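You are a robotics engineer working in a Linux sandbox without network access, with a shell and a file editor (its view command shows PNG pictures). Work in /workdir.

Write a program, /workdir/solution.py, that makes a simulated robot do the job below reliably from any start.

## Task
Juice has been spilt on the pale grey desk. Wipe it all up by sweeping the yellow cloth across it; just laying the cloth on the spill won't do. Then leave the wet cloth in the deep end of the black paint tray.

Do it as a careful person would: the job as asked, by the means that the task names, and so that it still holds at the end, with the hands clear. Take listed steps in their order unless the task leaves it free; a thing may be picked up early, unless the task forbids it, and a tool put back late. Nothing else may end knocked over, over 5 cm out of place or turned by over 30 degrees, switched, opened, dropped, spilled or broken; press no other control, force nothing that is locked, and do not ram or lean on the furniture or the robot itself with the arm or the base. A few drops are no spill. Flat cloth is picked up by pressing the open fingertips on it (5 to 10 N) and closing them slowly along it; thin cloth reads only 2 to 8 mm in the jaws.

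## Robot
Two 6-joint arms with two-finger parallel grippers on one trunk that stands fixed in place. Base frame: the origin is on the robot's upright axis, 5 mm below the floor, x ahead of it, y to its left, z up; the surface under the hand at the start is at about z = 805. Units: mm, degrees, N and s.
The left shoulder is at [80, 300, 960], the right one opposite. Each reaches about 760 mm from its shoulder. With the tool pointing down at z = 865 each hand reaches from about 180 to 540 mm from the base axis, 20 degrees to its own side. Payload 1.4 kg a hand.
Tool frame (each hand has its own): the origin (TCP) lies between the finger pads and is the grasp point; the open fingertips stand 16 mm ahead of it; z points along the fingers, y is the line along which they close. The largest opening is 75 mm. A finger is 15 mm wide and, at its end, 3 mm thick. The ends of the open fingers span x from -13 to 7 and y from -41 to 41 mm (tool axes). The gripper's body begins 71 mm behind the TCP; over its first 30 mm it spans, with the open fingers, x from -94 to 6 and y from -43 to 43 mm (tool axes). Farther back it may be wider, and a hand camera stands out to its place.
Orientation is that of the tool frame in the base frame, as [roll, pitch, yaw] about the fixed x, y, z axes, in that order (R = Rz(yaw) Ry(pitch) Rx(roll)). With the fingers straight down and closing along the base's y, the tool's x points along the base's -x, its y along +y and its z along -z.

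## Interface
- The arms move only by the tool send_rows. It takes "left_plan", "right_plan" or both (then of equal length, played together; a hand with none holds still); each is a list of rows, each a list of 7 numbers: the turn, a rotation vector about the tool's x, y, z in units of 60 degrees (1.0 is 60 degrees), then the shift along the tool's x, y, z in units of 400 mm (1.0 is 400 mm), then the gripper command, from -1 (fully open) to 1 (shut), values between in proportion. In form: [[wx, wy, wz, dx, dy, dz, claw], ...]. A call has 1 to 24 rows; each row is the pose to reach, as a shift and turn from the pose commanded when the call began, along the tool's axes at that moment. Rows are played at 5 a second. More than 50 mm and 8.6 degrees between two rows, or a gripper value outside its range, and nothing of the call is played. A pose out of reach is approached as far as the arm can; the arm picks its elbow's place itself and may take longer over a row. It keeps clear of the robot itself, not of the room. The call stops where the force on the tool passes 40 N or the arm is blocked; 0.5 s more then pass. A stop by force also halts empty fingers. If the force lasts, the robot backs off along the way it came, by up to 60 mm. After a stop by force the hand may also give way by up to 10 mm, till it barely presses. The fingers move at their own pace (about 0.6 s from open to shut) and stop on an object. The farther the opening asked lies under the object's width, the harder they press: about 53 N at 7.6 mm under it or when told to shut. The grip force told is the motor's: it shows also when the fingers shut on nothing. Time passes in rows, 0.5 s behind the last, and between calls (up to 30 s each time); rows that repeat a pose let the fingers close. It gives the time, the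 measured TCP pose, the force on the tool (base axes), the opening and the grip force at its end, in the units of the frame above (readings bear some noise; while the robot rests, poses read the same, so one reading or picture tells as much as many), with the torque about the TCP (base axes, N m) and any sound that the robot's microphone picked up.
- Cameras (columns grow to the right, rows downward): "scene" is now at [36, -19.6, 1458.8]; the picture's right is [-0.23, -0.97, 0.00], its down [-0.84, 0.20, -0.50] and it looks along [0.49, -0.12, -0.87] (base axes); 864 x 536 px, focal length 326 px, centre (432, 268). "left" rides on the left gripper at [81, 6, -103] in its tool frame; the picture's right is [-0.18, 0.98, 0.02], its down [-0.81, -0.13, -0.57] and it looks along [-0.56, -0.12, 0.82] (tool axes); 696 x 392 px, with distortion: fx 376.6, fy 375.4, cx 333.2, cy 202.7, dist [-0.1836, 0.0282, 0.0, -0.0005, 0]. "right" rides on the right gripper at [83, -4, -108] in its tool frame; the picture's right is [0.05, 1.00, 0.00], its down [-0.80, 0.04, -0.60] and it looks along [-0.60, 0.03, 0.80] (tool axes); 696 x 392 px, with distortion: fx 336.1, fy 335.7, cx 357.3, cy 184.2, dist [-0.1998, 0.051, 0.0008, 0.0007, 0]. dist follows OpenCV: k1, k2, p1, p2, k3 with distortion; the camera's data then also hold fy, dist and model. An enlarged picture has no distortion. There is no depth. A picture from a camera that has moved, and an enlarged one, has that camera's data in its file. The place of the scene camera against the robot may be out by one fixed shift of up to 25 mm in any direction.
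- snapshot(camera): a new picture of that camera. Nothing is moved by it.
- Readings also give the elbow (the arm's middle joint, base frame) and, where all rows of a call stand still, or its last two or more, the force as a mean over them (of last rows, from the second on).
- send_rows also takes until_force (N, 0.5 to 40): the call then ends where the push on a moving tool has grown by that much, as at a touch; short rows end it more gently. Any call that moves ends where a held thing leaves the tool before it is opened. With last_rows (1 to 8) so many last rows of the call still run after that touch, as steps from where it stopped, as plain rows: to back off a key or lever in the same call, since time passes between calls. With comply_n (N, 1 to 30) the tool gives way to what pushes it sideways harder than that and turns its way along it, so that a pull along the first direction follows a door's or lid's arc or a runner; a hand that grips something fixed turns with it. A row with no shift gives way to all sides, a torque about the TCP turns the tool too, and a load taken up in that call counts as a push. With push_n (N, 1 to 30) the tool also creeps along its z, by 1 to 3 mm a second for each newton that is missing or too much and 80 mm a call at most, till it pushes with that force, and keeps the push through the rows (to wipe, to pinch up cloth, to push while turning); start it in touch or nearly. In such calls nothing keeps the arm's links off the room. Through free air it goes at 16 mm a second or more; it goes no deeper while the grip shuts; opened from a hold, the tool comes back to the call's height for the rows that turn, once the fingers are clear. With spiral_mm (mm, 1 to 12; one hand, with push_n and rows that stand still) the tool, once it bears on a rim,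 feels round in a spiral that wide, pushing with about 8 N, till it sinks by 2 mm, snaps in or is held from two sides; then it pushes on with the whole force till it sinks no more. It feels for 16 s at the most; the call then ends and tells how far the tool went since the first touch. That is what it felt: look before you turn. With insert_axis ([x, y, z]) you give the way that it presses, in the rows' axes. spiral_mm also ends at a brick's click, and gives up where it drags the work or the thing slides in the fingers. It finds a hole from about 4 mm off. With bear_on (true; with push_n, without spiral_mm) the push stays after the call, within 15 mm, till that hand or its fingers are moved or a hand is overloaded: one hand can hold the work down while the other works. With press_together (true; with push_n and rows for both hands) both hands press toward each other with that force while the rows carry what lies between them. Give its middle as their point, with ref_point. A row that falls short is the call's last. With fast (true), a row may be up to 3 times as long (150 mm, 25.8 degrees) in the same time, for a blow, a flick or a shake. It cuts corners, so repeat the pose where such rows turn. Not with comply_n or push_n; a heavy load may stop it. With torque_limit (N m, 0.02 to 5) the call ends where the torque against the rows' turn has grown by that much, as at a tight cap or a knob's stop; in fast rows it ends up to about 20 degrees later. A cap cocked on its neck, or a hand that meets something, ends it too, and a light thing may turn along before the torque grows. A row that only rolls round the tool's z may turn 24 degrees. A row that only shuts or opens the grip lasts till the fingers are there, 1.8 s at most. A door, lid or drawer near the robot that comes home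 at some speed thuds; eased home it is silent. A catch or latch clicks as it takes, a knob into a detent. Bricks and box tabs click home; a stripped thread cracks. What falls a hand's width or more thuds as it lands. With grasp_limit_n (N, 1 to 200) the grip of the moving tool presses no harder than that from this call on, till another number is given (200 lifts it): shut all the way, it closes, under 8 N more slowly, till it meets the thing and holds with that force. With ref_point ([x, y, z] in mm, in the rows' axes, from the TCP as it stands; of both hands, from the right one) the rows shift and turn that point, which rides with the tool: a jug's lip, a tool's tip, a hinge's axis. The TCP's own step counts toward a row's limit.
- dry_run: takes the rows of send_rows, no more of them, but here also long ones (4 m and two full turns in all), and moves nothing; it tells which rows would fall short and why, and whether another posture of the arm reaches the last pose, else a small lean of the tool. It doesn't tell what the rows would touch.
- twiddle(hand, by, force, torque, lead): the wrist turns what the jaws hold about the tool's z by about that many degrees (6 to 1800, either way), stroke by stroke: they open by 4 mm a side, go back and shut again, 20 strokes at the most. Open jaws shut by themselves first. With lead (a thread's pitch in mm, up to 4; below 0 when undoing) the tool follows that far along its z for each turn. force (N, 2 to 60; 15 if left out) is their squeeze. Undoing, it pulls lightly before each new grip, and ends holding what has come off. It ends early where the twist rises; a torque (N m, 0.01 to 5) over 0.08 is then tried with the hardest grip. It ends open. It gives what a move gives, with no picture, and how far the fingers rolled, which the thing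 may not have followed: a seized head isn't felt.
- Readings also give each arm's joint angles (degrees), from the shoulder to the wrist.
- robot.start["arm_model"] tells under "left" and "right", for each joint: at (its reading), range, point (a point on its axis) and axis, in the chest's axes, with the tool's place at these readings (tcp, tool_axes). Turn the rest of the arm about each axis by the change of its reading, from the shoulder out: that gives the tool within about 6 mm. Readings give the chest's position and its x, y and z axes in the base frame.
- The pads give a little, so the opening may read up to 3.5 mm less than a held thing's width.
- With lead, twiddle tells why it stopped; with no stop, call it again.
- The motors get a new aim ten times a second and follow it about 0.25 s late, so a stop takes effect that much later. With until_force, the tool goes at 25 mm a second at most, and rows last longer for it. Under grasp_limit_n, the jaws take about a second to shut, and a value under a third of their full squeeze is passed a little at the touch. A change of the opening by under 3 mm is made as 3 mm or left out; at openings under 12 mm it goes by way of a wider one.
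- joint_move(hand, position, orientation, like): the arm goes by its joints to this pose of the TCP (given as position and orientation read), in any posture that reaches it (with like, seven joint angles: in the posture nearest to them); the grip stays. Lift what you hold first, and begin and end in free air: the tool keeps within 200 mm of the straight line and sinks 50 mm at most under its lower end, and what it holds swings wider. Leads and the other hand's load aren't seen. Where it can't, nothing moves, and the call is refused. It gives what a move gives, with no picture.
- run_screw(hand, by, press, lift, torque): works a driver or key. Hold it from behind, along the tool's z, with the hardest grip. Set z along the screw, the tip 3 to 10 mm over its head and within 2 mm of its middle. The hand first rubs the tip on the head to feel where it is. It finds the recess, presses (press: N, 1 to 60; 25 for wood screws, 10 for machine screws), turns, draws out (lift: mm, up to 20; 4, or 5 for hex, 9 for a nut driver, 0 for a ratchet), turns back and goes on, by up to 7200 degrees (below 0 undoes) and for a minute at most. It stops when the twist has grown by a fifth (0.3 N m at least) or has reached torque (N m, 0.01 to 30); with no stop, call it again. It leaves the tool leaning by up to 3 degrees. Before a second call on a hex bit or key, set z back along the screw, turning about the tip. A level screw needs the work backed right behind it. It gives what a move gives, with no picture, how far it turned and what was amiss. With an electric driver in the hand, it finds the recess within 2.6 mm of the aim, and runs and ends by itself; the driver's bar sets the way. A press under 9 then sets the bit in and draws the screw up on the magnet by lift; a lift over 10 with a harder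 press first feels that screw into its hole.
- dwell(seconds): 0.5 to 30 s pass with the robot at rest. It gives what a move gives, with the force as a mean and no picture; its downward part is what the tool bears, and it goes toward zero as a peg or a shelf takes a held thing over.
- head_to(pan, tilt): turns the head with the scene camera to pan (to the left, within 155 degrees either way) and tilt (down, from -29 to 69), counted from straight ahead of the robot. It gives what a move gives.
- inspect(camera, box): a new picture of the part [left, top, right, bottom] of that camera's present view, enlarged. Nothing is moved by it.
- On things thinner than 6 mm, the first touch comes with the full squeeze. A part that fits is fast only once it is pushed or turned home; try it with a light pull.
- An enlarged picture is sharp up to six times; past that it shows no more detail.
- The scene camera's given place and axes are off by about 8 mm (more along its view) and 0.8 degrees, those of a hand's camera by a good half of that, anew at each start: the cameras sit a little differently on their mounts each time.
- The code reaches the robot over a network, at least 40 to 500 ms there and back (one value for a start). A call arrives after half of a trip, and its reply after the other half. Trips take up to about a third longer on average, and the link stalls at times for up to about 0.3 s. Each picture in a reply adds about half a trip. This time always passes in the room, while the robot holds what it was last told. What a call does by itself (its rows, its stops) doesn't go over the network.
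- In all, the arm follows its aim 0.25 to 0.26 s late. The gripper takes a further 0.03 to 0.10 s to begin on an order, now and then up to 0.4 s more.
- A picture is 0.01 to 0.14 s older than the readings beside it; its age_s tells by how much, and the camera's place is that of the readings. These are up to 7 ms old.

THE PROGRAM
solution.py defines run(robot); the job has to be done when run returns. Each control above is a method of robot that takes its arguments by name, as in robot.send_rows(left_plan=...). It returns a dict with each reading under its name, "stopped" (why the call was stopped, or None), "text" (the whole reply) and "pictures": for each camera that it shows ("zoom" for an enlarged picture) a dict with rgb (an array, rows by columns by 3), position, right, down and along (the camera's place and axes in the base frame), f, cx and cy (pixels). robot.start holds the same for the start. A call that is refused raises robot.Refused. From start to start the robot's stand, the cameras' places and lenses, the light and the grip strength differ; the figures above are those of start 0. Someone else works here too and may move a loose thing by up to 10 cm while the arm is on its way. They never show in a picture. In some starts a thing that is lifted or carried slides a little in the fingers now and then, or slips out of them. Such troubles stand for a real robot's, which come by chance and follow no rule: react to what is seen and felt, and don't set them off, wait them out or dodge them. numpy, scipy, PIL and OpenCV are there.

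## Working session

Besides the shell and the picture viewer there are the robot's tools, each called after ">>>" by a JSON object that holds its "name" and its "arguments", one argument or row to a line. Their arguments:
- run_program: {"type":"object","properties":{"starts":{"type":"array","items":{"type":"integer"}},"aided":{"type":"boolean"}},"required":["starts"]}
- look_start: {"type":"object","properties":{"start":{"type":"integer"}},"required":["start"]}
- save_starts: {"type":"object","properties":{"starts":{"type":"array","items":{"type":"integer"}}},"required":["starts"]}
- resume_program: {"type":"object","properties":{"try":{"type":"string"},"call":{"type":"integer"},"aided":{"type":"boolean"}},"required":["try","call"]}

Start 0 reads:
t: 0.0
left_position: [393.5, 302.9, 890.0]
left_orientation: [179.7, -0.9, 180.0]
left_force: [-0.4, 0.0, -0.9]
left_torque: [0.02, 0.02, 0.0]
left_width: 75.0
left_grip_force: 0.1
left_joint angles: [-0.3, 26.5, 0.0, 92.5, 61.8, 90.3, -0.3]
left_elbow: [198.1, 301.0, 1196.0]
right_position: [397.5, -302.3, 884.4]
right_orientation: [-179.7, 0.2, -179.9]
right_force: [1.2, 0.2, 0.8]
right_torque: [0.0, 0.04, 0.02]
right_width: 75.0
right_grip_force: 0.1
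right_joint angles: [-0.2, 26.8, 0.0, 93.3, 59.7, 90.3, -0.3]
right_elbow: [198.9, -301.1, 1196.0]
chest position: [0.0, 0.0, 960.0]
chest axes: [[1.0, 0.0, 0.0], [0.0, 1.0, 0.0], [0.0, 0.0, 1.0]]
head pan, tilt: [-13.4, 60.0]
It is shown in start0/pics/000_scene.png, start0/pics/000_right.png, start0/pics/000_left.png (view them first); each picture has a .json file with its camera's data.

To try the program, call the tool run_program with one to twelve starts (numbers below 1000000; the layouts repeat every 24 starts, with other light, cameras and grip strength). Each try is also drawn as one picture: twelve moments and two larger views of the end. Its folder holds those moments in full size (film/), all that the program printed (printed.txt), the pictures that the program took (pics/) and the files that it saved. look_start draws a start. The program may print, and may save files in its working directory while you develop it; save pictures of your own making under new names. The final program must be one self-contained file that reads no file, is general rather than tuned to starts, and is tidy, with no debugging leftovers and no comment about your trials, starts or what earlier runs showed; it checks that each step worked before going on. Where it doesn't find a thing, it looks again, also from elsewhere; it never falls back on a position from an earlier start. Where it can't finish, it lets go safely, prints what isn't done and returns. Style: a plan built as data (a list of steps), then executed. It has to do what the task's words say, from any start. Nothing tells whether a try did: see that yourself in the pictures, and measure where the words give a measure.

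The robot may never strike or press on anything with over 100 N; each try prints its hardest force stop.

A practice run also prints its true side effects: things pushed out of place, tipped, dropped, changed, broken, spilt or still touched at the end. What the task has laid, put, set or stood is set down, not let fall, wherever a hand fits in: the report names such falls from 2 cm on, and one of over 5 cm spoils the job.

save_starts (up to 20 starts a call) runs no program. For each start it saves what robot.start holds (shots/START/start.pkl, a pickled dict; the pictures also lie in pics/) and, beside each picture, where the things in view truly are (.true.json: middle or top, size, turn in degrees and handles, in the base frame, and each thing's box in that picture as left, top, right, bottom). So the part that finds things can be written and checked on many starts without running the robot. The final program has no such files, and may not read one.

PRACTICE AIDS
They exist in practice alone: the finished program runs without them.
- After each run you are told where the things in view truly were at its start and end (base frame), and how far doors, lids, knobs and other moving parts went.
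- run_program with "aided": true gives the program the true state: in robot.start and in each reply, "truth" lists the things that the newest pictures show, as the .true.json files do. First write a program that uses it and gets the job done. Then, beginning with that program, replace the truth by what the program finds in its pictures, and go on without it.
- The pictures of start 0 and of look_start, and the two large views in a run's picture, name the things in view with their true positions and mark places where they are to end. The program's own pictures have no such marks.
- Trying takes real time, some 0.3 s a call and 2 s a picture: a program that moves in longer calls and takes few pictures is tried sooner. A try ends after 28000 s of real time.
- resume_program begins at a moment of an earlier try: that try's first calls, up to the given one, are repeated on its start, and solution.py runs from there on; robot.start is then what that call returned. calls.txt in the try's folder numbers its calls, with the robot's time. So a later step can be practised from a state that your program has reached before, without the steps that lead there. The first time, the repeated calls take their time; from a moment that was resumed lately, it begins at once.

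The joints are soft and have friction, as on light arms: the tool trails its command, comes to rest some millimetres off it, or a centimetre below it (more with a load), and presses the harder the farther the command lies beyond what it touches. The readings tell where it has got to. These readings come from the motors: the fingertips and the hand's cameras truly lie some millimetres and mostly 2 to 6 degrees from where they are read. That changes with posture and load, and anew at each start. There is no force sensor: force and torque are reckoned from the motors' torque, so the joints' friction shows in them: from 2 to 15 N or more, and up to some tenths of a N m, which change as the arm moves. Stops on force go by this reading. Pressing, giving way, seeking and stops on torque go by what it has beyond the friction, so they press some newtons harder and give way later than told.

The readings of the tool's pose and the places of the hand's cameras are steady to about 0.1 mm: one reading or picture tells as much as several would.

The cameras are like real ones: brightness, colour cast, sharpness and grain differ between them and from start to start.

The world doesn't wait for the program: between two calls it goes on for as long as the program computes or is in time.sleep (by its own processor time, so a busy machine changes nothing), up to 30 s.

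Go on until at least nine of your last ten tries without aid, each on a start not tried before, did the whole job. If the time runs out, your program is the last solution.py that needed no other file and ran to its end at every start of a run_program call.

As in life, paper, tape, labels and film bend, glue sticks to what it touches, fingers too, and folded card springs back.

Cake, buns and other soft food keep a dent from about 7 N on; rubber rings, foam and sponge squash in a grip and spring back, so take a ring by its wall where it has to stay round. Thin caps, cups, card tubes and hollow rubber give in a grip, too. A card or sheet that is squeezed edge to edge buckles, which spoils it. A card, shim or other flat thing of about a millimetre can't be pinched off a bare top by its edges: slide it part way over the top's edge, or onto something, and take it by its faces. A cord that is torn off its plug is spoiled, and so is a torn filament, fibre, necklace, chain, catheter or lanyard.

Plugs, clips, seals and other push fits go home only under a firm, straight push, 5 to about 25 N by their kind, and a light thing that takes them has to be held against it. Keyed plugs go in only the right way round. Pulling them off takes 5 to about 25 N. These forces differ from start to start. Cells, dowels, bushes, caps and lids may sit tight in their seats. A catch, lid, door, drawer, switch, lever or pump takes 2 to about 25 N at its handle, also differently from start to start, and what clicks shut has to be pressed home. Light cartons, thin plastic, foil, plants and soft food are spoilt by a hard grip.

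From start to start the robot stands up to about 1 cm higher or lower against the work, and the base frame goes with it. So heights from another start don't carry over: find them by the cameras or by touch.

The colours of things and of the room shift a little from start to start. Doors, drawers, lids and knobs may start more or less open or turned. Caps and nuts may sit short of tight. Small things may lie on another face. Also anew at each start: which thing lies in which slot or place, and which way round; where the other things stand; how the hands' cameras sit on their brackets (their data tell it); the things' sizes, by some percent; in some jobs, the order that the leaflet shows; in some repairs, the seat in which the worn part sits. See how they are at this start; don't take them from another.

```bash
cd /workdir; ls -laR . | head -50; cat start0/pics/*.json; nproc; python3 -c "import cv2, scipy, numpy; print(cv2.__version__, scipy.__version__, numpy.__version__)"
```

```text
.:
total 16
drwxr-xr-x  4 agent agent 4096 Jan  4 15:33 .
drwxr-xr-x 22 root  root  4096 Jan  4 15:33 ..
drwxr-xr-x  2 agent agent 4096 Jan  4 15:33 pics
drwxr-xr-x  3 agent agent 4096 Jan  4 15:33 start0

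./pics:
total 8
drwxr-xr-x 2 agent agent 4096 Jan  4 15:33 .
drwxr-xr-x 4 agent agent 4096 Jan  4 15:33 ..

./start0:
total 12
drwxr-xr-x 3 agent agent 4096 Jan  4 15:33 .
drwxr-xr-x 4 agent agent 4096 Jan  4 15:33 ..
drwxr-xr-x 2 agent agent 4096 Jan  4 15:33 pics

./start0/pics:
total 1284
drwxr-xr-x 2 agent agent   4096 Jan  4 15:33 .
drwxr-xr-x 3 agent agent   4096 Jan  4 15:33 ..
-rw-r--r-- 1 agent agent    270 Jan  1  1970 000_left.json
-rw-r--r-- 1 agent agent 318136 Jan  1  1970 000_left.png
-rw-r--r-- 1 agent agent    273 Jan  1  1970 000_right.json
-rw-r--r-- 1 agent agent 372346 Jan  1  1970 000_right.png
-rw-r--r-- 1 agent agent    195 Jan  1  1970 000_scene.json
-rw-r--r-- 1 agent agent 601163 Jan  1  1970 000_scene.png
{"position": [313.8, 308.8, 994.6], "right": [0.18, 0.9834, -0.022], "down": [0.8204, -0.1378, 0.5549], "along": [0.5427, -0.1179, -0.8316], "f": 376.6, "cx": 333.2, "cy": 202.7, "fy": 375.4, "dist": [-0.1836, 0.0282, 0.0, -0.0005, 0], "model": "radial", "age_s": 0.037}{"position": [314.0, -305.9, 992.3], "right": [-0.0512, 0.9986, -0.008], "down": [0.7982, 0.0458, 0.6006], "along": [0.6002, 0.0244, -0.7995], "f": 336.1, "cx": 357.3, "cy": 184.2, "fy": 335.7, "dist": [-0.1998, 0.051, 0.0008, 0.0007, 0], "model": "radial", "age_s": 0.018}{"position": [36.0, -19.6, 1458.8], "right": [-0.2323, -0.9726, 0.0], "down": [-0.8425, 0.2013, -0.4997], "along": [0.486, -0.1161, -0.8662], "f": 325.7, "cx": 432.0, "cy": 268.0, "age_s": 0.025}2
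4.12.0 1.16.1 2.3.5
```

View /workdir/start0/pics/000_scene.png

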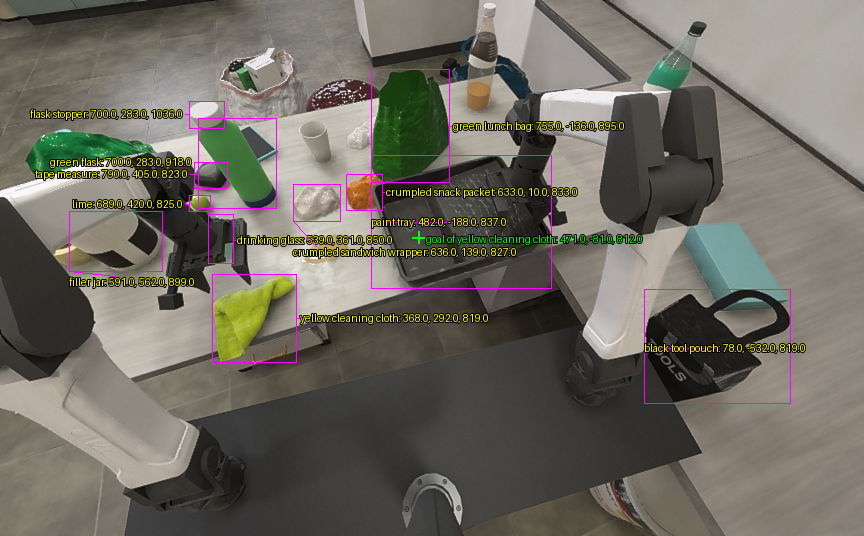

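View /workdir/start0/pics/000_right.png

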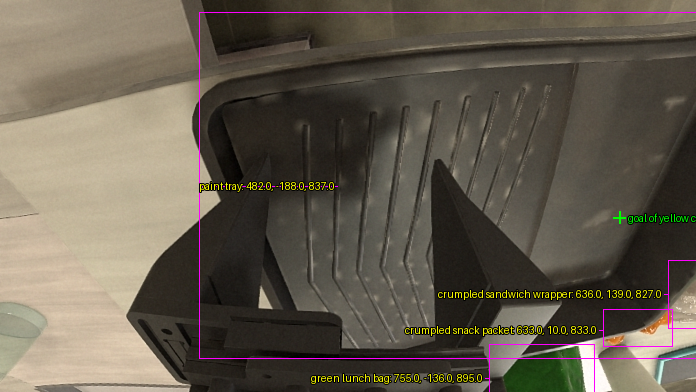

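View /workdir/start0/pics/000_left.png

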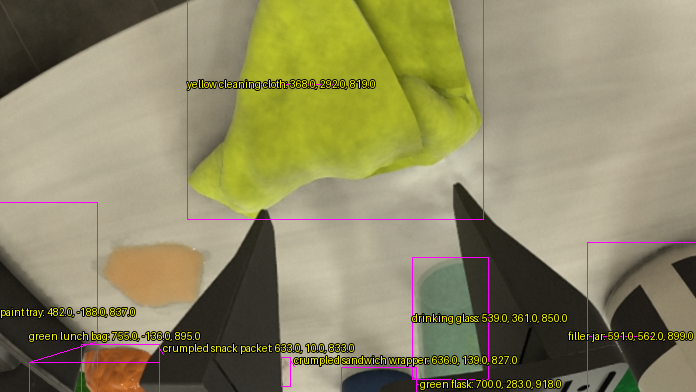

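>>> {"name": "save_starts", "arguments": {
  "starts": [0,1,2,3,4,5,6,7,8,9,10,11]
}}

```text
shots/0: start.pkl, pics/000_scene.true.json, pics/000_right.true.json, pics/000_left.true.json
shots/1: start.pkl, pics/000_scene.true.json, pics/000_right.true.json, pics/000_left.true.json
shots/2: start.pkl, pics/000_scene.true.json, pics/000_right.true.json, pics/000_left.true.json
shots/3: start.pkl, pics/000_scene.true.json, pics/000_right.true.json, pics/000_left.true.json
start 4: the simulator could not run this start; take another
shots/5: start.pkl, pics/000_scene.true.json, pics/000_right.true.json, pics/000_left.true.json
shots/6: start.pkl, pics/000_scene.true.json, pics/000_right.true.json, pics/000_left.true.json
shots/7: start.pkl, pics/000_scene.true.json, pics/000_right.true.json, pics/000_left.true.json
shots/8: start.pkl, pics/000_scene.true.json, pics/000_right.true.json, pics/000_left.true.json
shots/9: start.pkl, pics/000_scene.true.json, pics/000_right.true.json, pics/000_left.true.json
shots/10: start.pkl, pics/000_scene.true.json, pics/000_right.true.json, pics/000_left.true.json
shots/11: start.pkl, pics/000_scene.true.json, pics/000_right.true.json, pics/000_left.true.json
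```

>>> {"name": "save_starts", "arguments": {
  "starts": [12,13,14,15,16,17,18,19,20,21,22,23,28]
}}

```text
shots/12: start.pkl, pics/000_scene.true.json, pics/000_right.true.json, pics/000_left.true.json
shots/13: start.pkl, pics/000_scene.true.json, pics/000_right.true.json, pics/000_left.true.json
shots/14: start.pkl, pics/000_scene.true.json, pics/000_right.true.json, pics/000_left.true.json
shots/15: start.pkl, pics/000_scene.true.json, pics/000_right.true.json, pics/000_left.true.json
shots/16: start.pkl, pics/000_scene.true.json, pics/000_right.true.json, pics/000_left.true.json
shots/17: start.pkl, pics/000_scene.true.json, pics/000_right.true.json, pics/000_left.true.json
shots/18: start.pkl, pics/000_scene.true.json, pics/000_right.true.json, pics/000_left.true.json
shots/19: start.pkl, pics/000_scene.true.json, pics/000_right.true.json, pics/000_left.true.json
shots/20: start.pkl, pics/000_scene.true.json, pics/000_right.true.json, pics/000_left.true.json
shots/21: start.pkl, pics/000_scene.true.json, pics/000_right.true.json, pics/000_left.true.json
shots/22: start.pkl, pics/000_scene.true.json, pics/000_right.true.json, pics/000_left.true.json
shots/23: start.pkl, pics/000_scene.true.json, pics/000_right.true.json, pics/000_left.true.json
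start 28: the simulator could not run this start; take another
```

```bash
cd /workdir; ls shots/0/pics; cat shots/0/pics/000_scene.true.json; python3 -c "
import pickle
d=pickle.load(open('shots/0/start.pkl','rb'))
for k,v in d.items():
    if k!='pictures': print(k, v)
for k,v in d['pictures'].items(): print(k,{a:b for a,b in v.items() if a!='rgb'})
"
```

```text
000_left.json
000_left.png
000_left.true.json
000_right.json
000_right.png
000_right.true.json
000_scene.json
000_scene.png
000_scene.true.json
{"time_s": 0.0, "things": [{"name": "yellow cleaning cloth", "centre": [368.0, 292.0, 819.0], "corners": [[273.0, 350.0, 806.0], [405.0, 201.0, 811.0], [443.0, 232.0, 809.0], [405.0, 361.0, 808.0]], "top_z": 844.0, "own_corners": [[443.0, 232.0, 809.0], [422.0, 304.0, 809.0], [273.0, 350.0, 806.0], [396.0, 337.0, 829.0]], "lies_open": 0.42, "box": [212, 274, 296, 362]}, {"name": "paint tray", "centre": [482.0, -188.0, 837.0], "size": [347.0, 286.0, 65.0], "yaw": -84.0, "tilt": 0, "foot_top_z": [805.0, 870.0], "box": [371, 155, 551, 288]}, {"name": "drinking glass", "centre": [539.0, 361.0, 850.0], "size": [80.0, 78.0, 90.0], "yaw": 70.0, "tilt": 0, "foot_top_z": [805.0, 895.0], "box": [208, 214, 233, 263]}, {"name": "crumpled sandwich wrapper", "centre": [636.0, 139.0, 827.0], "corners": [[588.0, 177.0, 805.0], [615.0, 82.0, 805.0], [684.0, 101.0, 805.0], [653.0, 196.0, 805.0]], "top_z": 854.0, "box": [293, 184, 340, 221]}, {"name": "green flask", "centre": [700.0, 283.0, 918.0], "size": [82.0, 82.0, 226.0], "yaw": 80.0, "tilt": 0, "foot_top_z": [805.0, 1031.0], "box": [198, 118, 276, 208]}, {"name": "lime", "centre": [689.0, 420.0, 825.0], "size": [45.0, 43.0, 43.0], "yaw": 98.0, "tilt": 46, "foot_top_z": [790.0, 860.0], "box": [189, 195, 210, 211]}, {"name": "filler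 jar", "centre": [591.0, 562.0, 899.0], "size": [116.0, 116.0, 188.0], "yaw": 126.0, "tilt": 0, "foot_top_z": [805.0, 993.0], "box": [69, 211, 162, 271]}, {"name": "flask stopper", "centre": [700.0, 283.0, 1036.0], "size": [56.0, 56.0, 34.0], "yaw": 80.0, "tilt": 0, "foot_top_z": [1019.0, 1053.0], "box": [189, 101, 224, 128]}, {"name": "crumpled snack packet", "centre": [633.0, 10.0, 833.0], "corners": [[596.0, 51.0, 806.0], [605.0, -39.0, 806.0], [671.0, -32.0, 807.0], [659.0, 57.0, 806.0]], "top_z": 867.0, "box": [346, 174, 382, 210]}, {"name": "green lunch bag", "centre": [755.0, -136.0, 895.0], "corners": [[649.0, -84.0, 805.0], [781.0, -254.0, 805.0], [866.0, -188.0, 805.0], [733.0, -17.0, 820.0]], "top_z": 1030.0, "box": [371, 69, 449, 182]}, {"name": "black tool pouch", "centre": [78.0, -532.0, 819.0], "corners": [[21.0, -418.0, 948.0], [18.0, -600.0, 735.0], [164.0, -565.0, 735.0], [80.0, -411.0, 941.0]], "top_z": 995.0, "box": [644, 289, 790, 403]}, {"name": "tape measure", "centre": [790.0, 405.0, 823.0], "size": [83.0, 70.0, 36.0], "yaw": 68.0, "tilt": 0, "foot_top_z": [805.0, 841.0], "box": [194, 162, 227, 188]}]}stopped None
text t: 0.0
left_position: [393.5, 302.9, 890.0]
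left_orientation: [179.7, -0.9, 180.0]
left_force: [-0.4, 0.0, -0.9]
left_torque: [0.02, 0.02, 0.0]
left_width: 75.0
left_grip_force: 0.1
left_joint angles: [-0.3, 26.5, 0.0, 92.5, 61.8, 90.3, -0.3]
left_elbow: [198.1, 301.0, 1196.0]
right_position: [397.5, -302.3, 884.4]
right_orientation: [-179.7, 0.2, -179.9]
right_force: [1.2, 0.2, 0.8]
right_torque: [0.0, 0.04, 0.02]
right_width: 75.0
right_grip_force: 0.1
right_joint angles: [-0.2, 26.8, 0.0, 93.3, 59.7, 90.3, -0.3]
right_elbow: [198.9, -301.1, 1196.0]
chest position: [0.0, 0.0, 960.0]
chest axes: [[1.0, 0.0, 0.0], [0.0, 1.0, 0.0], [0.0, 0.0, 1.0]]
head pan, tilt: [-13.4, 60.0]
t 0.0
left_position [393.5, 302.9, 890.0]
left_orientation [179.7, -0.9, 180.0]
left_force [-0.4, 0.0, -0.9]
left_torque [0.02, 0.02, 0.0]
left_width 75.0
left_grip_force 0.1
left_joint angles [-0.3, 26.5, 0.0, 92.5, 61.8, 90.3, -0.3]
left_elbow [198.1, 301.0, 1196.0]
right_position [397.5, -302.3, 884.4]
right_orientation [-179.7, 0.2, -179.9]
right_force [1.2, 0.2, 0.8]
right_torque [0.0, 0.04, 0.02]
right_width 75.0
right_grip_force 0.1
right_joint angles [-0.2, 26.8, 0.0, 93.3, 59.7, 90.3, -0.3]
right_elbow [198.9, -301.1, 1196.0]
chest position [0.0, 0.0, 960.0]
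chest axes [[1.0, 0.0, 0.0], [0.0, 1.0, 0.0], [0.0, 0.0, 1.0]]
head pan, tilt [-13.4, 60.0]
arm_model {'left': {'at': [-0.32, 26.52, 0.0, 92.53, 61.82, 90.28, -0.34], 'range': [[-148.0, 173.0], [-88.0, 118.0], [0.0, 0.0], [2.0, 175.0], [-88.0, 88.0], [2.0, 178.0], [-118.0, 118.0]], 'point': [[60.0, 300.0, -40.9], [80.0, 300.1, 0.0], [80.0, 300.1, 0.0], [197.9, 300.7, 236.2], [441.2, 302.1, 169.7], [479.6, 302.3, 95.1], [439.5, 302.3, 60.4]], 'axis': [[0.0, 0.0, -1.0], [-0.0056, 1.0, 0.0], [0.0, 0.0, 0.0], [-0.0056, 1.0, 0.0], [-0.0056, 1.0, 0.0], [0.9999, 0.0056, -0.0152], [0.0152, -0.0048, 0.9999]], 'slides': [False, False, False, False, False, False, False], 'tcp': [393.5, 302.9, -69.9], 'tool_axes': [[-0.9999, 0.0004, 0.0152], [0.0004, 1.0, 0.0048], [-0.0152, 0.0048, -0.9999]]}, 'right': {'at': [-0.23, 26.75, 0.0, 93.34, 59.74, 90.27, -0.33], 'range': [[-148.0, 173.0], [-88.0, 118.0], [0.0, 0.0], [2.0, 175.0], [-88.0, 88.0], [2.0, 178.0], [-118.0, 118.0]], 'point': [[60.0, -300.0, -40.9], [80.0, -300.1, 0.0], [80.0, -300.1, 0.0], [198.8, -300.5, 235.7], [440.9, -301.5, 164.8], [480.6, -301.7, 90.9], [441.2, -301.7, 55.5]], 'axis': [[0.0, 0.0, 1.0], [0.004, 1.0, 0.0], [0.0, 0.0, 0.0], [0.004, 1.0, 0.0], [0.004, 1.0, 0.0], [-1.0, 0.004, -0.003], [0.0029, -0.0048, -1.0]], 'slides': [False, False, False, False, False, False, False], 'tcp': [397.6, -302.4, -75.6], 'tool_axes': [[-1.0, -0.0018, -0.0029], [-0.0018, 1.0, -0.0048], [0.0029, -0.0048, -1.0]]}}
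scene {'position': array([  36. ,  -19.6, 1458.8]), 'right': array([-0.2323, -0.9726,  0.    ]), 'down': array([-0.8425,  0.2013, -0.4997]), 'along': array([ 0.486 , -0.1161, -0.8662]), 'f': 325.7, 'cx': 432.0, 'cy': 268.0, 'age_s': 0.025}
right {'position': array([ 314. , -305.9,  992.3]), 'right': array([-0.0512,  0.9986, -0.008 ]), 'down': array([0.7982, 0.0458, 0.6006]), 'along': array([ 0.6002,  0.0244, -0.7995]), 'f': 336.1, 'cx': 357.3, 'cy': 184.2, 'fy': 335.7, 'dist': array([-0.1998,  0.051 ,  0.0008,  0.0007,  0.    ]), 'model': 'radial', 'age_s': 0.018}
left {'position': array([313.8, 308.8, 994.6]), 'right': array([ 0.18  ,  0.9834, -0.022 ]), 'down': array([ 0.8204, -0.1378,  0.5549]), 'along': array([ 0.5427, -0.1179, -0.8316]), 'f': 376.6, 'cx': 333.2, 'cy': 202.7, 'fy': 375.4, 'dist': array([-0.1836,  0.0282,  0.    , -0.0005,  0.    ]), 'model': 'radial', 'age_s': 0.037}
```

```bash
cd /workdir; mkdir -p view; cat > mont.py <<'E'
import cv2,numpy as np,sys
def mont(files,out,cols=2,scale=1.0,labels=None):
    ims=[]
    for i,f in enumerate(files):
        im=cv2.imread(f) if isinstance(f,str) else f
        im=cv2.resize(im,None,fx=scale,fy=scale,interpolation=cv2.INTER_AREA if scale<1 else cv2.INTER_CUBIC)
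        lab=labels[i] if labels else (f if isinstance(f,str) else str(i))
        cv2.putText(im,str(lab),(5,18),0,0.55,(0,0,255),2)
        ims.append(im)
    h=max(i.shape[0] for i in ims);w=max(i.shape[1] for i in ims)
    rows=(len(ims)+cols-1)//cols
    M=np.zeros((rows*h,cols*w,3),np.uint8)
    for k,im in enumerate(ims):
        M[k//cols*h:k//cols*h+im.shape[0],k%cols*w:k%cols*w+im.shape[1]]=im
    cv2.imwrite(out,M)
E
python3 -c "
from mont import *
S=[s for s in range(24) if s!=4]
for k in range(4):
    mont([f'shots/{s}/pics/000_scene.png' for s in S[k*6:k*6+6]],f'view/s{k}.png')
"
python3 - <<'E'
import json,pickle
for s in range(24):
    if s==4: continue
    d=pickle.load(open(f'/workdir/shots/{s}/start.pkl','rb'))
    print('==',s,d['left_position'],d['right_position'],d['head pan, tilt'],d['pictures']['scene']['position'],d['pictures']['scene']['f'],d['chest position'])
    T={}
    for c in ['scene','left','right']:
        for t in json.load(open(f'/workdir/shots/{s}/pics/000_{c}.true.json'))['things']: T[t['name']]=t
    for n,t in T.items():
        if 'cloth' in n or 'tray' in n: print('  ',{k:v for k,v in t.items() if k not in('box','own_corners')})
    print('   ',[(n,t['centre']) for n,t in T.items() if not('cloth' in n or 'tray' in n)])
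E
```

```text
== 0 [393.5, 302.9, 890.0] [397.5, -302.3, 884.4] [-13.4, 60.0] [  36.   -19.6 1458.8] 325.7 [0.0, 0.0, 960.0]
   {'name': 'yellow cleaning cloth', 'centre': [368.0, 292.0, 819.0], 'corners': [[273.0, 350.0, 806.0], [405.0, 201.0, 811.0], [443.0, 232.0, 809.0], [405.0, 361.0, 808.0]], 'top_z': 844.0, 'lies_open': 0.42}
   {'name': 'paint tray', 'centre': [482.0, -188.0, 837.0], 'size': [347.0, 286.0, 65.0], 'yaw': -84.0, 'tilt': 0, 'foot_top_z': [805.0, 870.0]}
    [('drinking glass', [539.0, 361.0, 850.0]), ('crumpled sandwich wrapper', [636.0, 139.0, 827.0]), ('green flask', [700.0, 283.0, 918.0]), ('lime', [689.0, 420.0, 825.0]), ('filler jar', [591.0, 562.0, 899.0]), ('flask stopper', [700.0, 283.0, 1036.0]), ('crumpled snack packet', [633.0, 10.0, 833.0]), ('green lunch bag', [755.0, -136.0, 895.0]), ('black tool pouch', [78.0, -532.0, 819.0]), ('tape measure', [790.0, 405.0, 823.0])]
== 1 [397.1, 302.7, 885.1] [397.4, -302.7, 884.6] [4.8, 46.7] [  57.8    8.6 1480.9] 416.3 [0.0, 0.0, 960.2]
   {'name': 'yellow cleaning cloth', 'centre': [514.0, 284.0, 808.0], 'corners': [[408.0, 306.0, 803.0], [464.0, 239.0, 806.0], [591.0, 246.0, 798.0], [559.0, 380.0, 800.0]], 'top_z': 830.0, 'lies_open': 0.42}
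   {'name': 'paint tray', 'centre': [498.0, -215.0, 826.0], 'size': [337.0, 288.0, 64.0], 'yaw': -92.0, 'tilt': 0, 'foot_top_z': [795.0, 858.0]}
    [('drinking glass', [632.0, 306.0, 840.0]), ('filler jar', [701.0, 514.0, 889.0]), ('crumpled sandwich wrapper', [692.0, 90.0, 817.0]), ('filler jar lid', [701.0, 514.0, 972.0]), ('crumpled snack packet', [673.0, -38.0, 823.0]), ('green lunch bag', [775.0, -198.0, 886.0]), ('lime', [781.0, 361.0, 815.0]), ('green flask', [807.0, 190.0, 908.0]), ('flask stopper', [807.0, 190.0, 1026.0])]
== 2 [396.5, 301.7, 885.4] [397.6, -300.9, 884.6] [-1.3, 54.8] [  46.7   -2.1 1466.8] 341.6 [-0.1, 0.2, 960.0]
   {'name': 'yellow cleaning cloth', 'centre': [349.0, 209.0, 811.0], 'corners': [[253.0, 223.0, 812.0], [395.0, 122.0, 812.0], [411.0, 298.0, 810.0], [246.0, 269.0, 809.0]], 'top_z': 832.0, 'lies_open': 0.47}
   {'name': 'paint tray', 'centre': [386.0, -320.0, 831.0], 'size': [334.0, 260.0, 64.0], 'yaw': -90.0, 'tilt': 0, 'foot_top_z': [800.0, 863.0]}
    [('drinking glass', [546.0, 274.0, 845.0]), ('filler jar', [566.0, 415.0, 894.0]), ('filler jar lid', [566.0, 415.0, 977.0]), ('crumpled snack packet', [555.0, -137.0, 828.0]), ('lime', [650.0, 265.0, 820.0]), ('green lunch bag', [662.0, -295.0, 890.0]), ('green flask', [660.0, 151.0, 913.0]), ('masking tape roll', [618.0, 533.0, 823.0]), ('flask stopper', [660.0, 151.0, 1031.0]), ('crumpled sandwich wrapper', [570.0, -9.0, 822.0]), ('tape measure', [755.0, 255.0, 835.0]), ('plastic cup', [659.0, -29.0, 846.0]), ('green carrier bag', [780.0, 457.0, 850.0]), ('sports bottle cap', [766.0, 456.0, 973.0])]
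== 3 [396.9, 302.9, 885.2] [393.6, -302.9, 884.3] [-6.4, 53.5] [  48.2  -10.5 1469.1] 377.7 [-0.0, -0.0, 959.9]
   {'name': 'yellow cleaning cloth', 'centre': [407.0, 306.0, 814.0], 'corners': [[296.0, 340.0, 800.0], [459.0, 222.0, 809.0], [474.0, 275.0, 826.0], [363.0, 376.0, 802.0]], 'top_z': 843.0, 'lies_open': 0.39}
   {'name': 'paint tray', 'centre': [470.0, -200.0, 830.0], 'size': [328.0, 301.0, 70.0], 'yaw': -84.0, 'tilt': 0, 'foot_top_z': [795.0, 865.0]}
    [('drinking glass', [515.0, 341.0, 840.0]), ('crumpled sandwich wrapper', [621.0, 129.0, 818.0]), ('filler jar', [573.0, 551.0, 889.0]), ('lime', [673.0, 410.0, 815.0]), ('green flask', [741.0, 224.0, 908.0]), ('plastic cup', [715.0, 99.0, 841.0]), ('flask stopper', [741.0, 224.0, 1026.0]), ('crumpled snack packet', [620.0, 0.0, 824.0]), ('green lunch bag', [742.0, -146.0, 886.0]), ('black tool pouch', [69.0, -546.0, 810.0]), ('masking tape roll', [612.0, 673.0, 818.0]), ('tape measure', [820.0, 399.0, 830.0])]
== 5 [397.5, 300.4, 884.8] [394.9, -303.3, 884.5] [-4.7, 57.7] [  41.9   -7.2 1462.2] 322.9 [-0.2, -0.0, 960.1]
   {'name': 'yellow cleaning cloth', 'centre': [408.0, 296.0, 809.0], 'corners': [[300.0, 352.0, 811.0], [306.0, 307.0, 806.0], [502.0, 205.0, 803.0], [488.0, 363.0, 802.0]], 'top_z': 835.0, 'lies_open': 0.61}
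   {'name': 'paint tray', 'centre': [470.0, -211.0, 831.0], 'size': [364.0, 286.0, 63.0], 'yaw': -84.0, 'tilt': 0, 'foot_top_z': [800.0, 863.0]}
    [('drinking glass', [565.0, 348.0, 845.0]), ('filler jar', [574.0, 539.0, 894.0]), ('crumpled sandwich wrapper', [622.0, 117.0, 822.0]), ('green flask', [696.0, 312.0, 913.0]), ('lime', [673.0, 398.0, 820.0]), ('flask stopper', [696.0, 312.0, 1031.0]), ('crumpled snack packet', [620.0, -12.0, 828.0]), ('green lunch bag', [742.0, -157.0, 890.0]), ('plastic cup', [757.0, 117.0, 846.0]), ('black tool pouch', [68.0, -557.0, 814.0]), ('masking tape roll', [614.0, 661.0, 823.0]), ('tape measure', [810.0, 406.0, 818.0])]
== 6 [396.6, 299.3, 885.0] [397.9, -296.2, 884.5] [-19.5, 52.9] [  44.1  -31.9 1470. ] 347.1 [0.0, -0.1, 959.8]
   {'name': 'yellow cleaning cloth', 'centre': [353.0, 255.0, 825.0], 'corners': [[281.0, 296.0, 817.0], [359.0, 195.0, 821.0], [454.0, 204.0, 817.0], [308.0, 351.0, 811.0]], 'top_z': 860.0, 'lies_open': 0.38}
   {'name': 'paint tray', 'centre': [353.0, -322.0, 839.0], 'size': [337.0, 285.0, 61.0], 'yaw': -96.0, 'tilt': 0, 'foot_top_z': [808.0, 869.0]}
    [('drinking glass', [545.0, 216.0, 853.0]), ('crumpled snack packet', [541.0, -160.0, 837.0]), ('filler jar', [607.0, 389.0, 902.0]), ('green lunch bag', [631.0, -327.0, 899.0]), ('filler jar lid', [607.0, 389.0, 986.0]), ('lime', [676.0, 231.0, 828.0]), ('crumpled sandwich wrapper', [568.0, -34.0, 831.0]), ('plastic cup', [671.0, -130.0, 854.0]), ('green flask', [653.0, 74.0, 921.0]), ('masking tape roll', [670.0, 501.0, 831.0]), ('flask stopper', [653.0, 74.0, 1039.0]), ('crumpled tissue', [779.0, -258.0, 824.0]), ('tape measure', [773.0, 191.0, 826.0]), ('green carrier bag', [824.0, 409.0, 859.0])]
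== 7 [398.0, 299.6, 886.1] [397.1, -302.6, 884.6] [-12.7, 54.1] [  45.6  -20.6 1468.1] 381.6 [-0.0, -0.1, 960.0]
   {'name': 'yellow cleaning cloth', 'centre': [533.0, 252.0, 817.0], 'corners': [[455.0, 254.0, 810.0], [504.0, 173.0, 801.0], [607.0, 222.0, 814.0], [584.0, 298.0, 802.0]], 'top_z': 847.0, 'lies_open': 0.35}
   {'name': 'paint tray', 'centre': [486.0, -226.0, 829.0], 'size': [354.0, 275.0, 62.0], 'yaw': -92.0, 'tilt': 0, 'foot_top_z': [798.0, 860.0]}
    [('drinking glass', [684.0, 264.0, 843.0]), ('filler jar', [698.0, 501.0, 892.0]), ('crumpled sandwich wrapper', [684.0, 77.0, 821.0]), ('crumpled snack packet', [663.0, -50.0, 827.0]), ('filler jar lid', [698.0, 501.0, 976.0]), ('green lunch bag', [763.0, -212.0, 889.0]), ('lime', [776.0, 347.0, 818.0]), ('green flask', [796.0, 184.0, 911.0]), ('black tool pouch', [38.0, -510.0, 812.0]), ('flask stopper', [796.0, 184.0, 1029.0])]
== 8 [397.5, 303.5, 884.7] [396.7, -299.7, 884.4] [6.2, 60.8] [  36.5    8.9 1457.7] 415.5 [0.1, -0.0, 959.9]
   {'name': 'yellow cleaning cloth', 'centre': [453.0, 304.0, 817.0], 'corners': [[390.0, 299.0, 801.0], [450.0, 231.0, 819.0], [541.0, 318.0, 800.0], [461.0, 370.0, 800.0]], 'top_z': 856.0, 'lies_open': 0.36}
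   {'name': 'paint tray', 'centre': [486.0, -203.0, 829.0], 'size': [359.0, 295.0, 64.0], 'yaw': -88.0, 'tilt': 0, 'foot_top_z': [797.0, 862.0]}
    [('drinking glass', [614.0, 288.0, 842.0]), ('crumpled sandwich wrapper', [660.0, 113.0, 820.0]), ('green flask', [724.0, 232.0, 910.0]), ('filler jar', [642.0, 538.0, 891.0]), ('lime', [731.0, 390.0, 817.0]), ('filler jar lid', [642.0, 538.0, 975.0]), ('flask stopper', [724.0, 232.0, 1028.0]), ('crumpled snack packet', [650.0, -15.0, 826.0]), ('green lunch bag', [761.0, -169.0, 888.0]), ('black tool pouch', [62.0, -521.0, 812.0])]
== 9 [398.2, 300.2, 885.8] [393.6, -298.4, 884.5] [-8.4, 52.5] [  49.2  -14.2 1470.8] 357.9 [0.1, -0.0, 960.1]
   {'name': 'yellow cleaning cloth', 'centre': [514.0, 236.0, 822.0], 'corners': [[452.0, 256.0, 820.0], [445.0, 202.0, 811.0], [571.0, 142.0, 808.0], [558.0, 329.0, 808.0]], 'top_z': 858.0, 'lies_open': 0.41}
   {'name': 'paint tray', 'centre': [459.0, -255.0, 836.0], 'size': [363.0, 302.0, 62.0], 'yaw': -91.0, 'tilt': 0, 'foot_top_z': [805.0, 867.0]}
    [('drinking glass', [656.0, 299.0, 850.0]), ('filler jar', [659.0, 476.0, 899.0]), ('filler jar lid', [659.0, 476.0, 983.0]), ('crumpled snack packet', [632.0, -72.0, 834.0]), ('lime', [739.0, 323.0, 825.0]), ('green lunch bag', [735.0, -236.0, 896.0]), ('crumpled sandwich wrapper', [651.0, 51.0, 828.0]), ('green flask', [754.0, 182.0, 918.0]), ('flask stopper', [754.0, 182.0, 1036.0]), ('masking tape roll', [713.0, 592.0, 828.0]), ('plastic cup', [746.0, -23.0, 851.0])]
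== 10 [397.2, 298.5, 885.1] [398.0, -298.1, 884.0] [-17.2, 56.7] [  39.8  -26.5 1463.8] 338.7 [-0.0, -0.2, 959.9]
   {'name': 'yellow cleaning cloth', 'centre': [469.0, 266.0, 827.0], 'corners': [[364.0, 316.0, 813.0], [508.0, 175.0, 821.0], [530.0, 225.0, 839.0], [436.0, 341.0, 814.0]], 'top_z': 855.0, 'lies_open': 0.39}
   {'name': 'paint tray', 'centre': [456.0, -244.0, 839.0], 'size': [353.0, 262.0, 63.0], 'yaw': -92.0, 'tilt': 0, 'foot_top_z': [808.0, 870.0]}
    [('drinking glass', [595.0, 264.0, 853.0]), ('filler jar', [670.0, 483.0, 902.0]), ('crumpled snack packet', [634.0, -69.0, 836.0]), ('green lunch bag', [733.0, -231.0, 899.0]), ('filler jar lid', [670.0, 483.0, 985.0]), ('lime', [747.0, 329.0, 828.0]), ('crumpled sandwich wrapper', [654.0, 58.0, 830.0]), ('green flask', [758.0, 139.0, 921.0]), ('flask stopper', [758.0, 139.0, 1039.0]), ('plastic cup', [767.0, -47.0, 854.0]), ('masking tape roll', [727.0, 598.0, 831.0])]
== 11 [397.4, 301.0, 886.3] [397.8, -299.9, 885.7] [-3.2, 49.6] [  54.2   -5.6 1475.7] 420.5 [0.1, 0.2, 959.8]
   {'name': 'yellow cleaning cloth', 'centre': [430.0, 345.0, 825.0], 'corners': [[340.0, 320.0, 820.0], [501.0, 258.0, 812.0], [478.0, 401.0, 813.0], [446.0, 438.0, 812.0]], 'top_z': 864.0, 'lies_open': 0.42}
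   {'name': 'paint tray', 'centre': [451.0, -181.0, 840.0], 'size': [352.0, 266.0, 61.0], 'yaw': -86.0, 'tilt': 0, 'foot_top_z': [809.0, 870.0]}
    [('drinking glass', [615.0, 339.0, 855.0]), ('crumpled sandwich wrapper', [614.0, 142.0, 832.0]), ('lime', [674.0, 421.0, 830.0]), ('filler jar', [580.0, 565.0, 903.0]), ('filler jar lid', [580.0, 565.0, 987.0]), ('green flask', [744.0, 273.0, 922.0]), ('crumpled snack packet', [608.0, 13.0, 838.0]), ('green lunch bag', [725.0, -136.0, 900.0]), ('flask stopper', [744.0, 273.0, 1040.0]), ('tape measure', [802.0, 407.0, 827.0]), ('black tool pouch', [38.0, -513.0, 824.0]), ('plastic cup', [786.0, 96.0, 856.0]), ('masking tape roll', [623.0, 686.0, 832.0])]
== 12 [396.8, 300.6, 885.2] [396.8, -298.1, 884.9] [-9.9, 56.8] [  42.4  -15.5 1463.7] 438.7 [-0.0, 0.1, 960.1]
   {'name': 'yellow cleaning cloth', 'centre': [465.0, 244.0, 821.0], 'corners': [[366.0, 258.0, 816.0], [541.0, 167.0, 817.0], [560.0, 198.0, 818.0], [363.0, 291.0, 813.0]], 'top_z': 844.0, 'lies_open': 0.35}
   {'name': 'paint tray', 'centre': [487.0, -199.0, 839.0], 'size': [338.0, 298.0, 68.0], 'yaw': -86.0, 'tilt': 0, 'foot_top_z': [805.0, 873.0]}
    [('drinking glass', [587.0, 288.0, 850.0]), ('crumpled sandwich wrapper', [650.0, 124.0, 827.0]), ('filler jar', [618.0, 547.0, 899.0]), ('lime', [712.0, 402.0, 825.0]), ('filler jar lid', [618.0, 547.0, 982.0]), ('green flask', [756.0, 233.0, 918.0]), ('crumpled snack packet', [644.0, -5.0, 833.0]), ('green lunch bag', [761.0, -155.0, 896.0]), ('flask stopper', [756.0, 233.0, 1036.0]), ('black tool pouch', [73.0, -530.0, 819.0])]
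== 13 [396.3, 302.5, 884.9] [397.4, -297.1, 875.1] [0.9, 62.7] [3.3700e+01 1.2000e+00 1.4549e+03] 337.9 [-0.1, 0.0, 960.0]
   {'name': 'yellow cleaning cloth', 'centre': [440.0, 250.0, 822.0], 'corners': [[320.0, 221.0, 817.0], [533.0, 188.0, 823.0], [518.0, 258.0, 819.0], [407.0, 325.0, 821.0]], 'top_z': 848.0, 'lies_open': 0.46}
   {'name': 'paint tray', 'centre': [421.0, -273.0, 840.0], 'size': [343.0, 283.0, 61.0], 'yaw': -92.0, 'tilt': 0, 'foot_top_z': [810.0, 871.0]}
    [('drinking glass', [585.0, 218.0, 855.0]), ('filler jar', [625.0, 456.0, 904.0]), ('crumpled snack packet', [597.0, -96.0, 838.0]), ('filler jar lid', [625.0, 456.0, 987.0]), ('green lunch bag', [698.0, -257.0, 900.0]), ('lime', [704.0, 303.0, 830.0]), ('crumpled sandwich wrapper', [615.0, 31.0, 832.0]), ('green flask', [740.0, 144.0, 923.0]), ('masking tape roll', [680.0, 572.0, 833.0]), ('flask stopper', [740.0, 144.0, 1041.0]), ('tape measure', [810.0, 278.0, 828.0])]
== 14 [397.7, 300.9, 884.9] [393.5, -300.4, 884.2] [0.7, 61.3] [3.6100e+01 1.0000e+00 1.4569e+03] 355.5 [-0.1, 0.0, 960.0]
   {'name': 'yellow cleaning cloth', 'centre': [446.0, 304.0, 819.0], 'corners': [[339.0, 349.0, 805.0], [489.0, 215.0, 814.0], [510.0, 266.0, 831.0], [410.0, 377.0, 807.0]], 'top_z': 848.0, 'lies_open': 0.39}
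   {'name': 'paint tray', 'centre': [457.0, -206.0, 834.0], 'size': [342.0, 283.0, 67.0], 'yaw': -90.0, 'tilt': 0, 'foot_top_z': [800.0, 867.0]}
    [('drinking glass', [595.0, 288.0, 845.0]), ('crumpled sandwich wrapper', [641.0, 105.0, 823.0]), ('filler jar', [636.0, 530.0, 894.0]), ('lime', [721.0, 380.0, 820.0]), ('filler jar lid', [636.0, 530.0, 978.0]), ('green flask', [750.0, 228.0, 913.0]), ('green lunch bag', [734.0, -180.0, 891.0]), ('crumpled snack packet', [627.0, -23.0, 829.0]), ('flask stopper', [750.0, 228.0, 1031.0]), ('black tool pouch', [23.0, -510.0, 815.0])]
== 15 [397.2, 300.8, 885.0] [397.2, -298.9, 884.4] [-1.7, 50.0] [  53.7   -3.  1474.9] 365.0 [0.1, -0.1, 960.1]
   {'name': 'yellow cleaning cloth', 'centre': [452.0, 238.0, 820.0], 'corners': [[351.0, 295.0, 806.0], [484.0, 144.0, 814.0], [510.0, 192.0, 832.0], [424.0, 315.0, 807.0]], 'top_z': 849.0, 'lies_open': 0.39}
   {'name': 'paint tray', 'centre': [406.0, -272.0, 835.0], 'size': [339.0, 272.0, 68.0], 'yaw': -96.0, 'tilt': 0, 'foot_top_z': [801.0, 869.0]}
    [('drinking glass', [577.0, 219.0, 846.0]), ('crumpled snack packet', [593.0, -108.0, 829.0]), ('green lunch bag', [681.0, -276.0, 892.0]), ('filler jar', [667.0, 440.0, 895.0]), ('filler jar lid', [667.0, 440.0, 978.0]), ('lime', [734.0, 281.0, 821.0]), ('crumpled sandwich wrapper', [623.0, 18.0, 824.0]), ('green flask', [745.0, 166.0, 914.0]), ('flask stopper', [745.0, 166.0, 1032.0]), ('masking tape roll', [732.0, 551.0, 824.0]), ('crumpled tissue', [830.0, -209.0, 817.0])]
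== 16 [399.0, 302.4, 884.7] [398.3, -300.2, 884.8] [-4.3, 62.6] [  33.8   -6.1 1455.1] 327.5 [0.3, 0.1, 960.1]
   {'name': 'yellow cleaning cloth', 'centre': [432.0, 284.0, 818.0], 'corners': [[366.0, 294.0, 822.0], [438.0, 183.0, 811.0], [486.0, 310.0, 811.0], [463.0, 354.0, 801.0]], 'top_z': 857.0, 'lies_open': 0.31}
   {'name': 'paint tray', 'centre': [452.0, -240.0, 830.0], 'size': [325.0, 263.0, 63.0], 'yaw': -94.0, 'tilt': 0, 'foot_top_z': [799.0, 862.0]}
    [('drinking glass', [633.0, 254.0, 844.0]), ('filler jar', [681.0, 482.0, 893.0]), ('crumpled snack packet', [634.0, -69.0, 827.0]), ('green lunch bag', [730.0, -233.0, 889.0]), ('filler jar lid', [681.0, 482.0, 976.0]), ('green flask', [748.0, 239.0, 912.0]), ('crumpled sandwich wrapper', [657.0, 58.0, 821.0]), ('lime', [755.0, 326.0, 819.0]), ('flask stopper', [748.0, 239.0, 1030.0])]
== 17 [397.3, 303.5, 885.5] [399.6, -303.5, 885.0] [3.9, 49.7] [  54.1    6.9 1475.5] 334.9 [-0.1, 0.2, 959.9]
   {'name': 'yellow cleaning cloth', 'centre': [437.0, 344.0, 814.0], 'corners': [[369.0, 309.0, 800.0], [493.0, 247.0, 800.0], [472.0, 412.0, 803.0], [417.0, 406.0, 801.0]], 'top_z': 852.0, 'lies_open': 0.36}
   {'name': 'paint tray', 'centre': [468.0, -174.0, 830.0], 'size': [342.0, 286.0, 66.0], 'yaw': -86.0, 'tilt': 0, 'foot_top_z': [797.0, 863.0]}
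    [('drinking glass', [644.0, 348.0, 842.0]), ('crumpled sandwich wrapper', [630.0, 149.0, 820.0]), ('lime', [690.0, 428.0, 817.0]), ('filler jar', [596.0, 572.0, 891.0]), ('green flask', [730.0, 278.0, 910.0]), ('filler jar lid', [596.0, 572.0, 974.0]), ('flask stopper', [730.0, 278.0, 1028.0]), ('crumpled snack packet', [624.0, 20.0, 825.0]), ('green lunch bag', [742.0, -129.0, 888.0]), ('black tool pouch', [55.0, -507.0, 811.0])]
== 18 [396.8, 301.1, 886.5] [398.9, -301.1, 885.3] [15.4, 51.4] [  48.3   25.9 1472.5] 320.7 [0.1, 0.1, 960.0]
   {'name': 'yellow cleaning cloth', 'centre': [372.0, 301.0, 825.0], 'corners': [[303.0, 307.0, 804.0], [388.0, 251.0, 851.0], [445.0, 297.0, 812.0], [347.0, 399.0, 807.0]], 'top_z': 863.0, 'lies_open': 0.32}
   {'name': 'paint tray', 'centre': [473.0, -188.0, 835.0], 'size': [343.0, 277.0, 63.0], 'yaw': -86.0, 'tilt': 0, 'foot_top_z': [804.0, 867.0]}
    [('drinking glass', [587.0, 359.0, 849.0]), ('crumpled sandwich wrapper', [640.0, 134.0, 827.0]), ('filler jar', [611.0, 557.0, 898.0]), ('filler jar lid', [611.0, 557.0, 981.0]), ('green flask', [771.0, 273.0, 917.0]), ('green lunch bag', [748.0, -146.0, 895.0]), ('crumpled snack packet', [632.0, 5.0, 832.0]), ('flask stopper', [771.0, 273.0, 1035.0])]
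== 19 [398.4, 299.8, 885.5] [393.5, -301.0, 884.4] [-9.7, 55.0] [  45.2  -15.7 1466.7] 345.3 [0.1, 0.1, 959.9]
   {'name': 'yellow cleaning cloth', 'centre': [394.0, 208.0, 817.0], 'corners': [[303.0, 183.0, 800.0], [444.0, 109.0, 809.0], [458.0, 209.0, 807.0], [394.0, 273.0, 801.0]], 'top_z': 850.0, 'lies_open': 0.37}
   {'name': 'paint tray', 'centre': [438.0, -254.0, 830.0], 'size': [332.0, 282.0, 64.0], 'yaw': -92.0, 'tilt': 0, 'foot_top_z': [798.0, 862.0]}
    [('drinking glass', [644.0, 230.0, 843.0]), ('filler jar', [648.0, 474.0, 892.0]), ('crumpled snack packet', [615.0, -78.0, 826.0]), ('green lunch bag', [715.0, -239.0, 889.0]), ('lime', [726.0, 320.0, 818.0]), ('crumpled sandwich wrapper', [635.0, 49.0, 821.0]), ('green flask', [754.0, 212.0, 911.0]), ('flask stopper', [754.0, 212.0, 1029.0]), ('masking tape roll', [704.0, 589.0, 821.0]), ('plastic cup', [725.0, -27.0, 844.0])]
== 20 [394.3, 299.2, 887.8] [399.2, -300.3, 884.8] [-8.8, 60.1] [  37.3  -12.9 1458.7] 393.1 [0.0, 0.1, 960.0]
   {'name': 'yellow cleaning cloth', 'centre': [448.0, 296.0, 820.0], 'corners': [[342.0, 341.0, 806.0], [491.0, 207.0, 815.0], [512.0, 258.0, 832.0], [412.0, 370.0, 808.0]], 'top_z': 849.0, 'lies_open': 0.39}
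   {'name': 'paint tray', 'centre': [459.0, -214.0, 835.0], 'size': [324.0, 273.0, 67.0], 'yaw': -90.0, 'tilt': 0, 'foot_top_z': [801.0, 869.0]}
    [('drinking glass', [594.0, 307.0, 847.0]), ('crumpled sandwich wrapper', [643.0, 97.0, 824.0]), ('filler jar', [639.0, 522.0, 895.0]), ('lime', [723.0, 371.0, 822.0]), ('filler jar lid', [639.0, 522.0, 979.0]), ('green lunch bag', [735.0, -188.0, 892.0]), ('crumpled snack packet', [629.0, -31.0, 830.0]), ('green flask', [749.0, 192.0, 914.0]), ('flask stopper', [749.0, 192.0, 1032.0]), ('black tool pouch', [24.0, -517.0, 816.0])]
== 21 [396.1, 301.0, 887.5] [397.5, -300.9, 884.7] [-19.2, 60.3] [  33.2  -27.6 1458.4] 388.8 [-0.1, 0.0, 960.0]
   {'name': 'yellow cleaning cloth', 'centre': [449.0, 228.0, 819.0], 'corners': [[349.0, 287.0, 805.0], [481.0, 134.0, 813.0], [507.0, 182.0, 831.0], [422.0, 306.0, 806.0]], 'top_z': 847.0, 'lies_open': 0.39}
   {'name': 'paint tray', 'centre': [447.0, -381.0, 832.0], 'size': [356.0, 286.0, 65.0], 'yaw': -129.0, 'tilt': 0, 'foot_top_z': [800.0, 865.0]}
    [('drinking glass', [577.0, 189.0, 845.0]), ('crumpled snack packet', [587.0, -118.0, 828.0]), ('filler jar', [666.0, 429.0, 894.0]), ('filler jar lid', [666.0, 429.0, 977.0]), ('green lunch bag', [728.0, -334.0, 891.0]), ('lime', [731.0, 269.0, 820.0]), ('crumpled sandwich wrapper', [618.0, 7.0, 822.0]), ('masking tape roll', [732.0, 539.0, 823.0]), ('tape measure', [819.0, 239.0, 841.0]), ('green flask', [794.0, 125.0, 913.0]), ('crumpled tissue', [823.0, -222.0, 816.0]), ('plastic cup', [729.0, 11.0, 846.0])]
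== 22 [397.3, 302.7, 884.3] [397.4, -300.0, 884.2] [1.8, 55.8] [  45.1    2.9 1465.3] 320.3 [0.0, -0.1, 959.9]
   {'name': 'yellow cleaning cloth', 'centre': [410.0, 255.0, 813.0], 'corners': [[341.0, 272.0, 805.0], [381.0, 182.0, 796.0], [483.0, 257.0, 799.0], [357.0, 335.0, 803.0]], 'top_z': 853.0, 'lies_open': 0.37}
   {'name': 'paint tray', 'centre': [471.0, -204.0, 826.0], 'size': [334.0, 297.0, 65.0], 'yaw': -89.0, 'tilt': 0, 'foot_top_z': [794.0, 859.0]}
    [('drinking glass', [650.0, 285.0, 839.0]), ('crumpled sandwich wrapper', [653.0, 108.0, 816.0]), ('filler jar', [646.0, 533.0, 888.0]), ('lime', [731.0, 383.0, 814.0]), ('filler jar lid', [646.0, 533.0, 971.0]), ('green lunch bag', [747.0, -177.0, 885.0]), ('crumpled snack packet', [639.0, -20.0, 822.0]), ('green flask', [780.0, 220.0, 907.0]), ('flask stopper', [780.0, 220.0, 1025.0]), ('black tool pouch', [38.0, -510.0, 808.0])]
== 23 [397.2, 301.0, 886.1] [397.9, -299.0, 884.4] [2.9, 64.6] [  30.2    3.9 1452.3] 374.7 [-0.2, -0.0, 960.0]
   {'name': 'yellow cleaning cloth', 'centre': [417.0, 214.0, 827.0], 'corners': [[361.0, 306.0, 814.0], [416.0, 128.0, 810.0], [489.0, 205.0, 813.0], [366.0, 308.0, 823.0]], 'top_z': 865.0, 'lies_open': 0.35}
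   {'name': 'paint tray', 'centre': [416.0, -252.0, 838.0], 'size': [329.0, 285.0, 61.0], 'yaw': -96.0, 'tilt': 0, 'foot_top_z': [808.0, 868.0]}
    [('drinking glass', [620.0, 201.0, 853.0]), ('crumpled snack packet', [601.0, -91.0, 836.0]), ('green lunch bag', [689.0, -260.0, 898.0]), ('filler jar', [676.0, 457.0, 902.0]), ('filler jar lid', [676.0, 457.0, 985.0]), ('lime', [742.0, 297.0, 828.0]), ('crumpled sandwich wrapper', [631.0, 34.0, 830.0]), ('masking tape roll', [741.0, 567.0, 831.0]), ('green flask', [795.0, 110.0, 921.0])]
```

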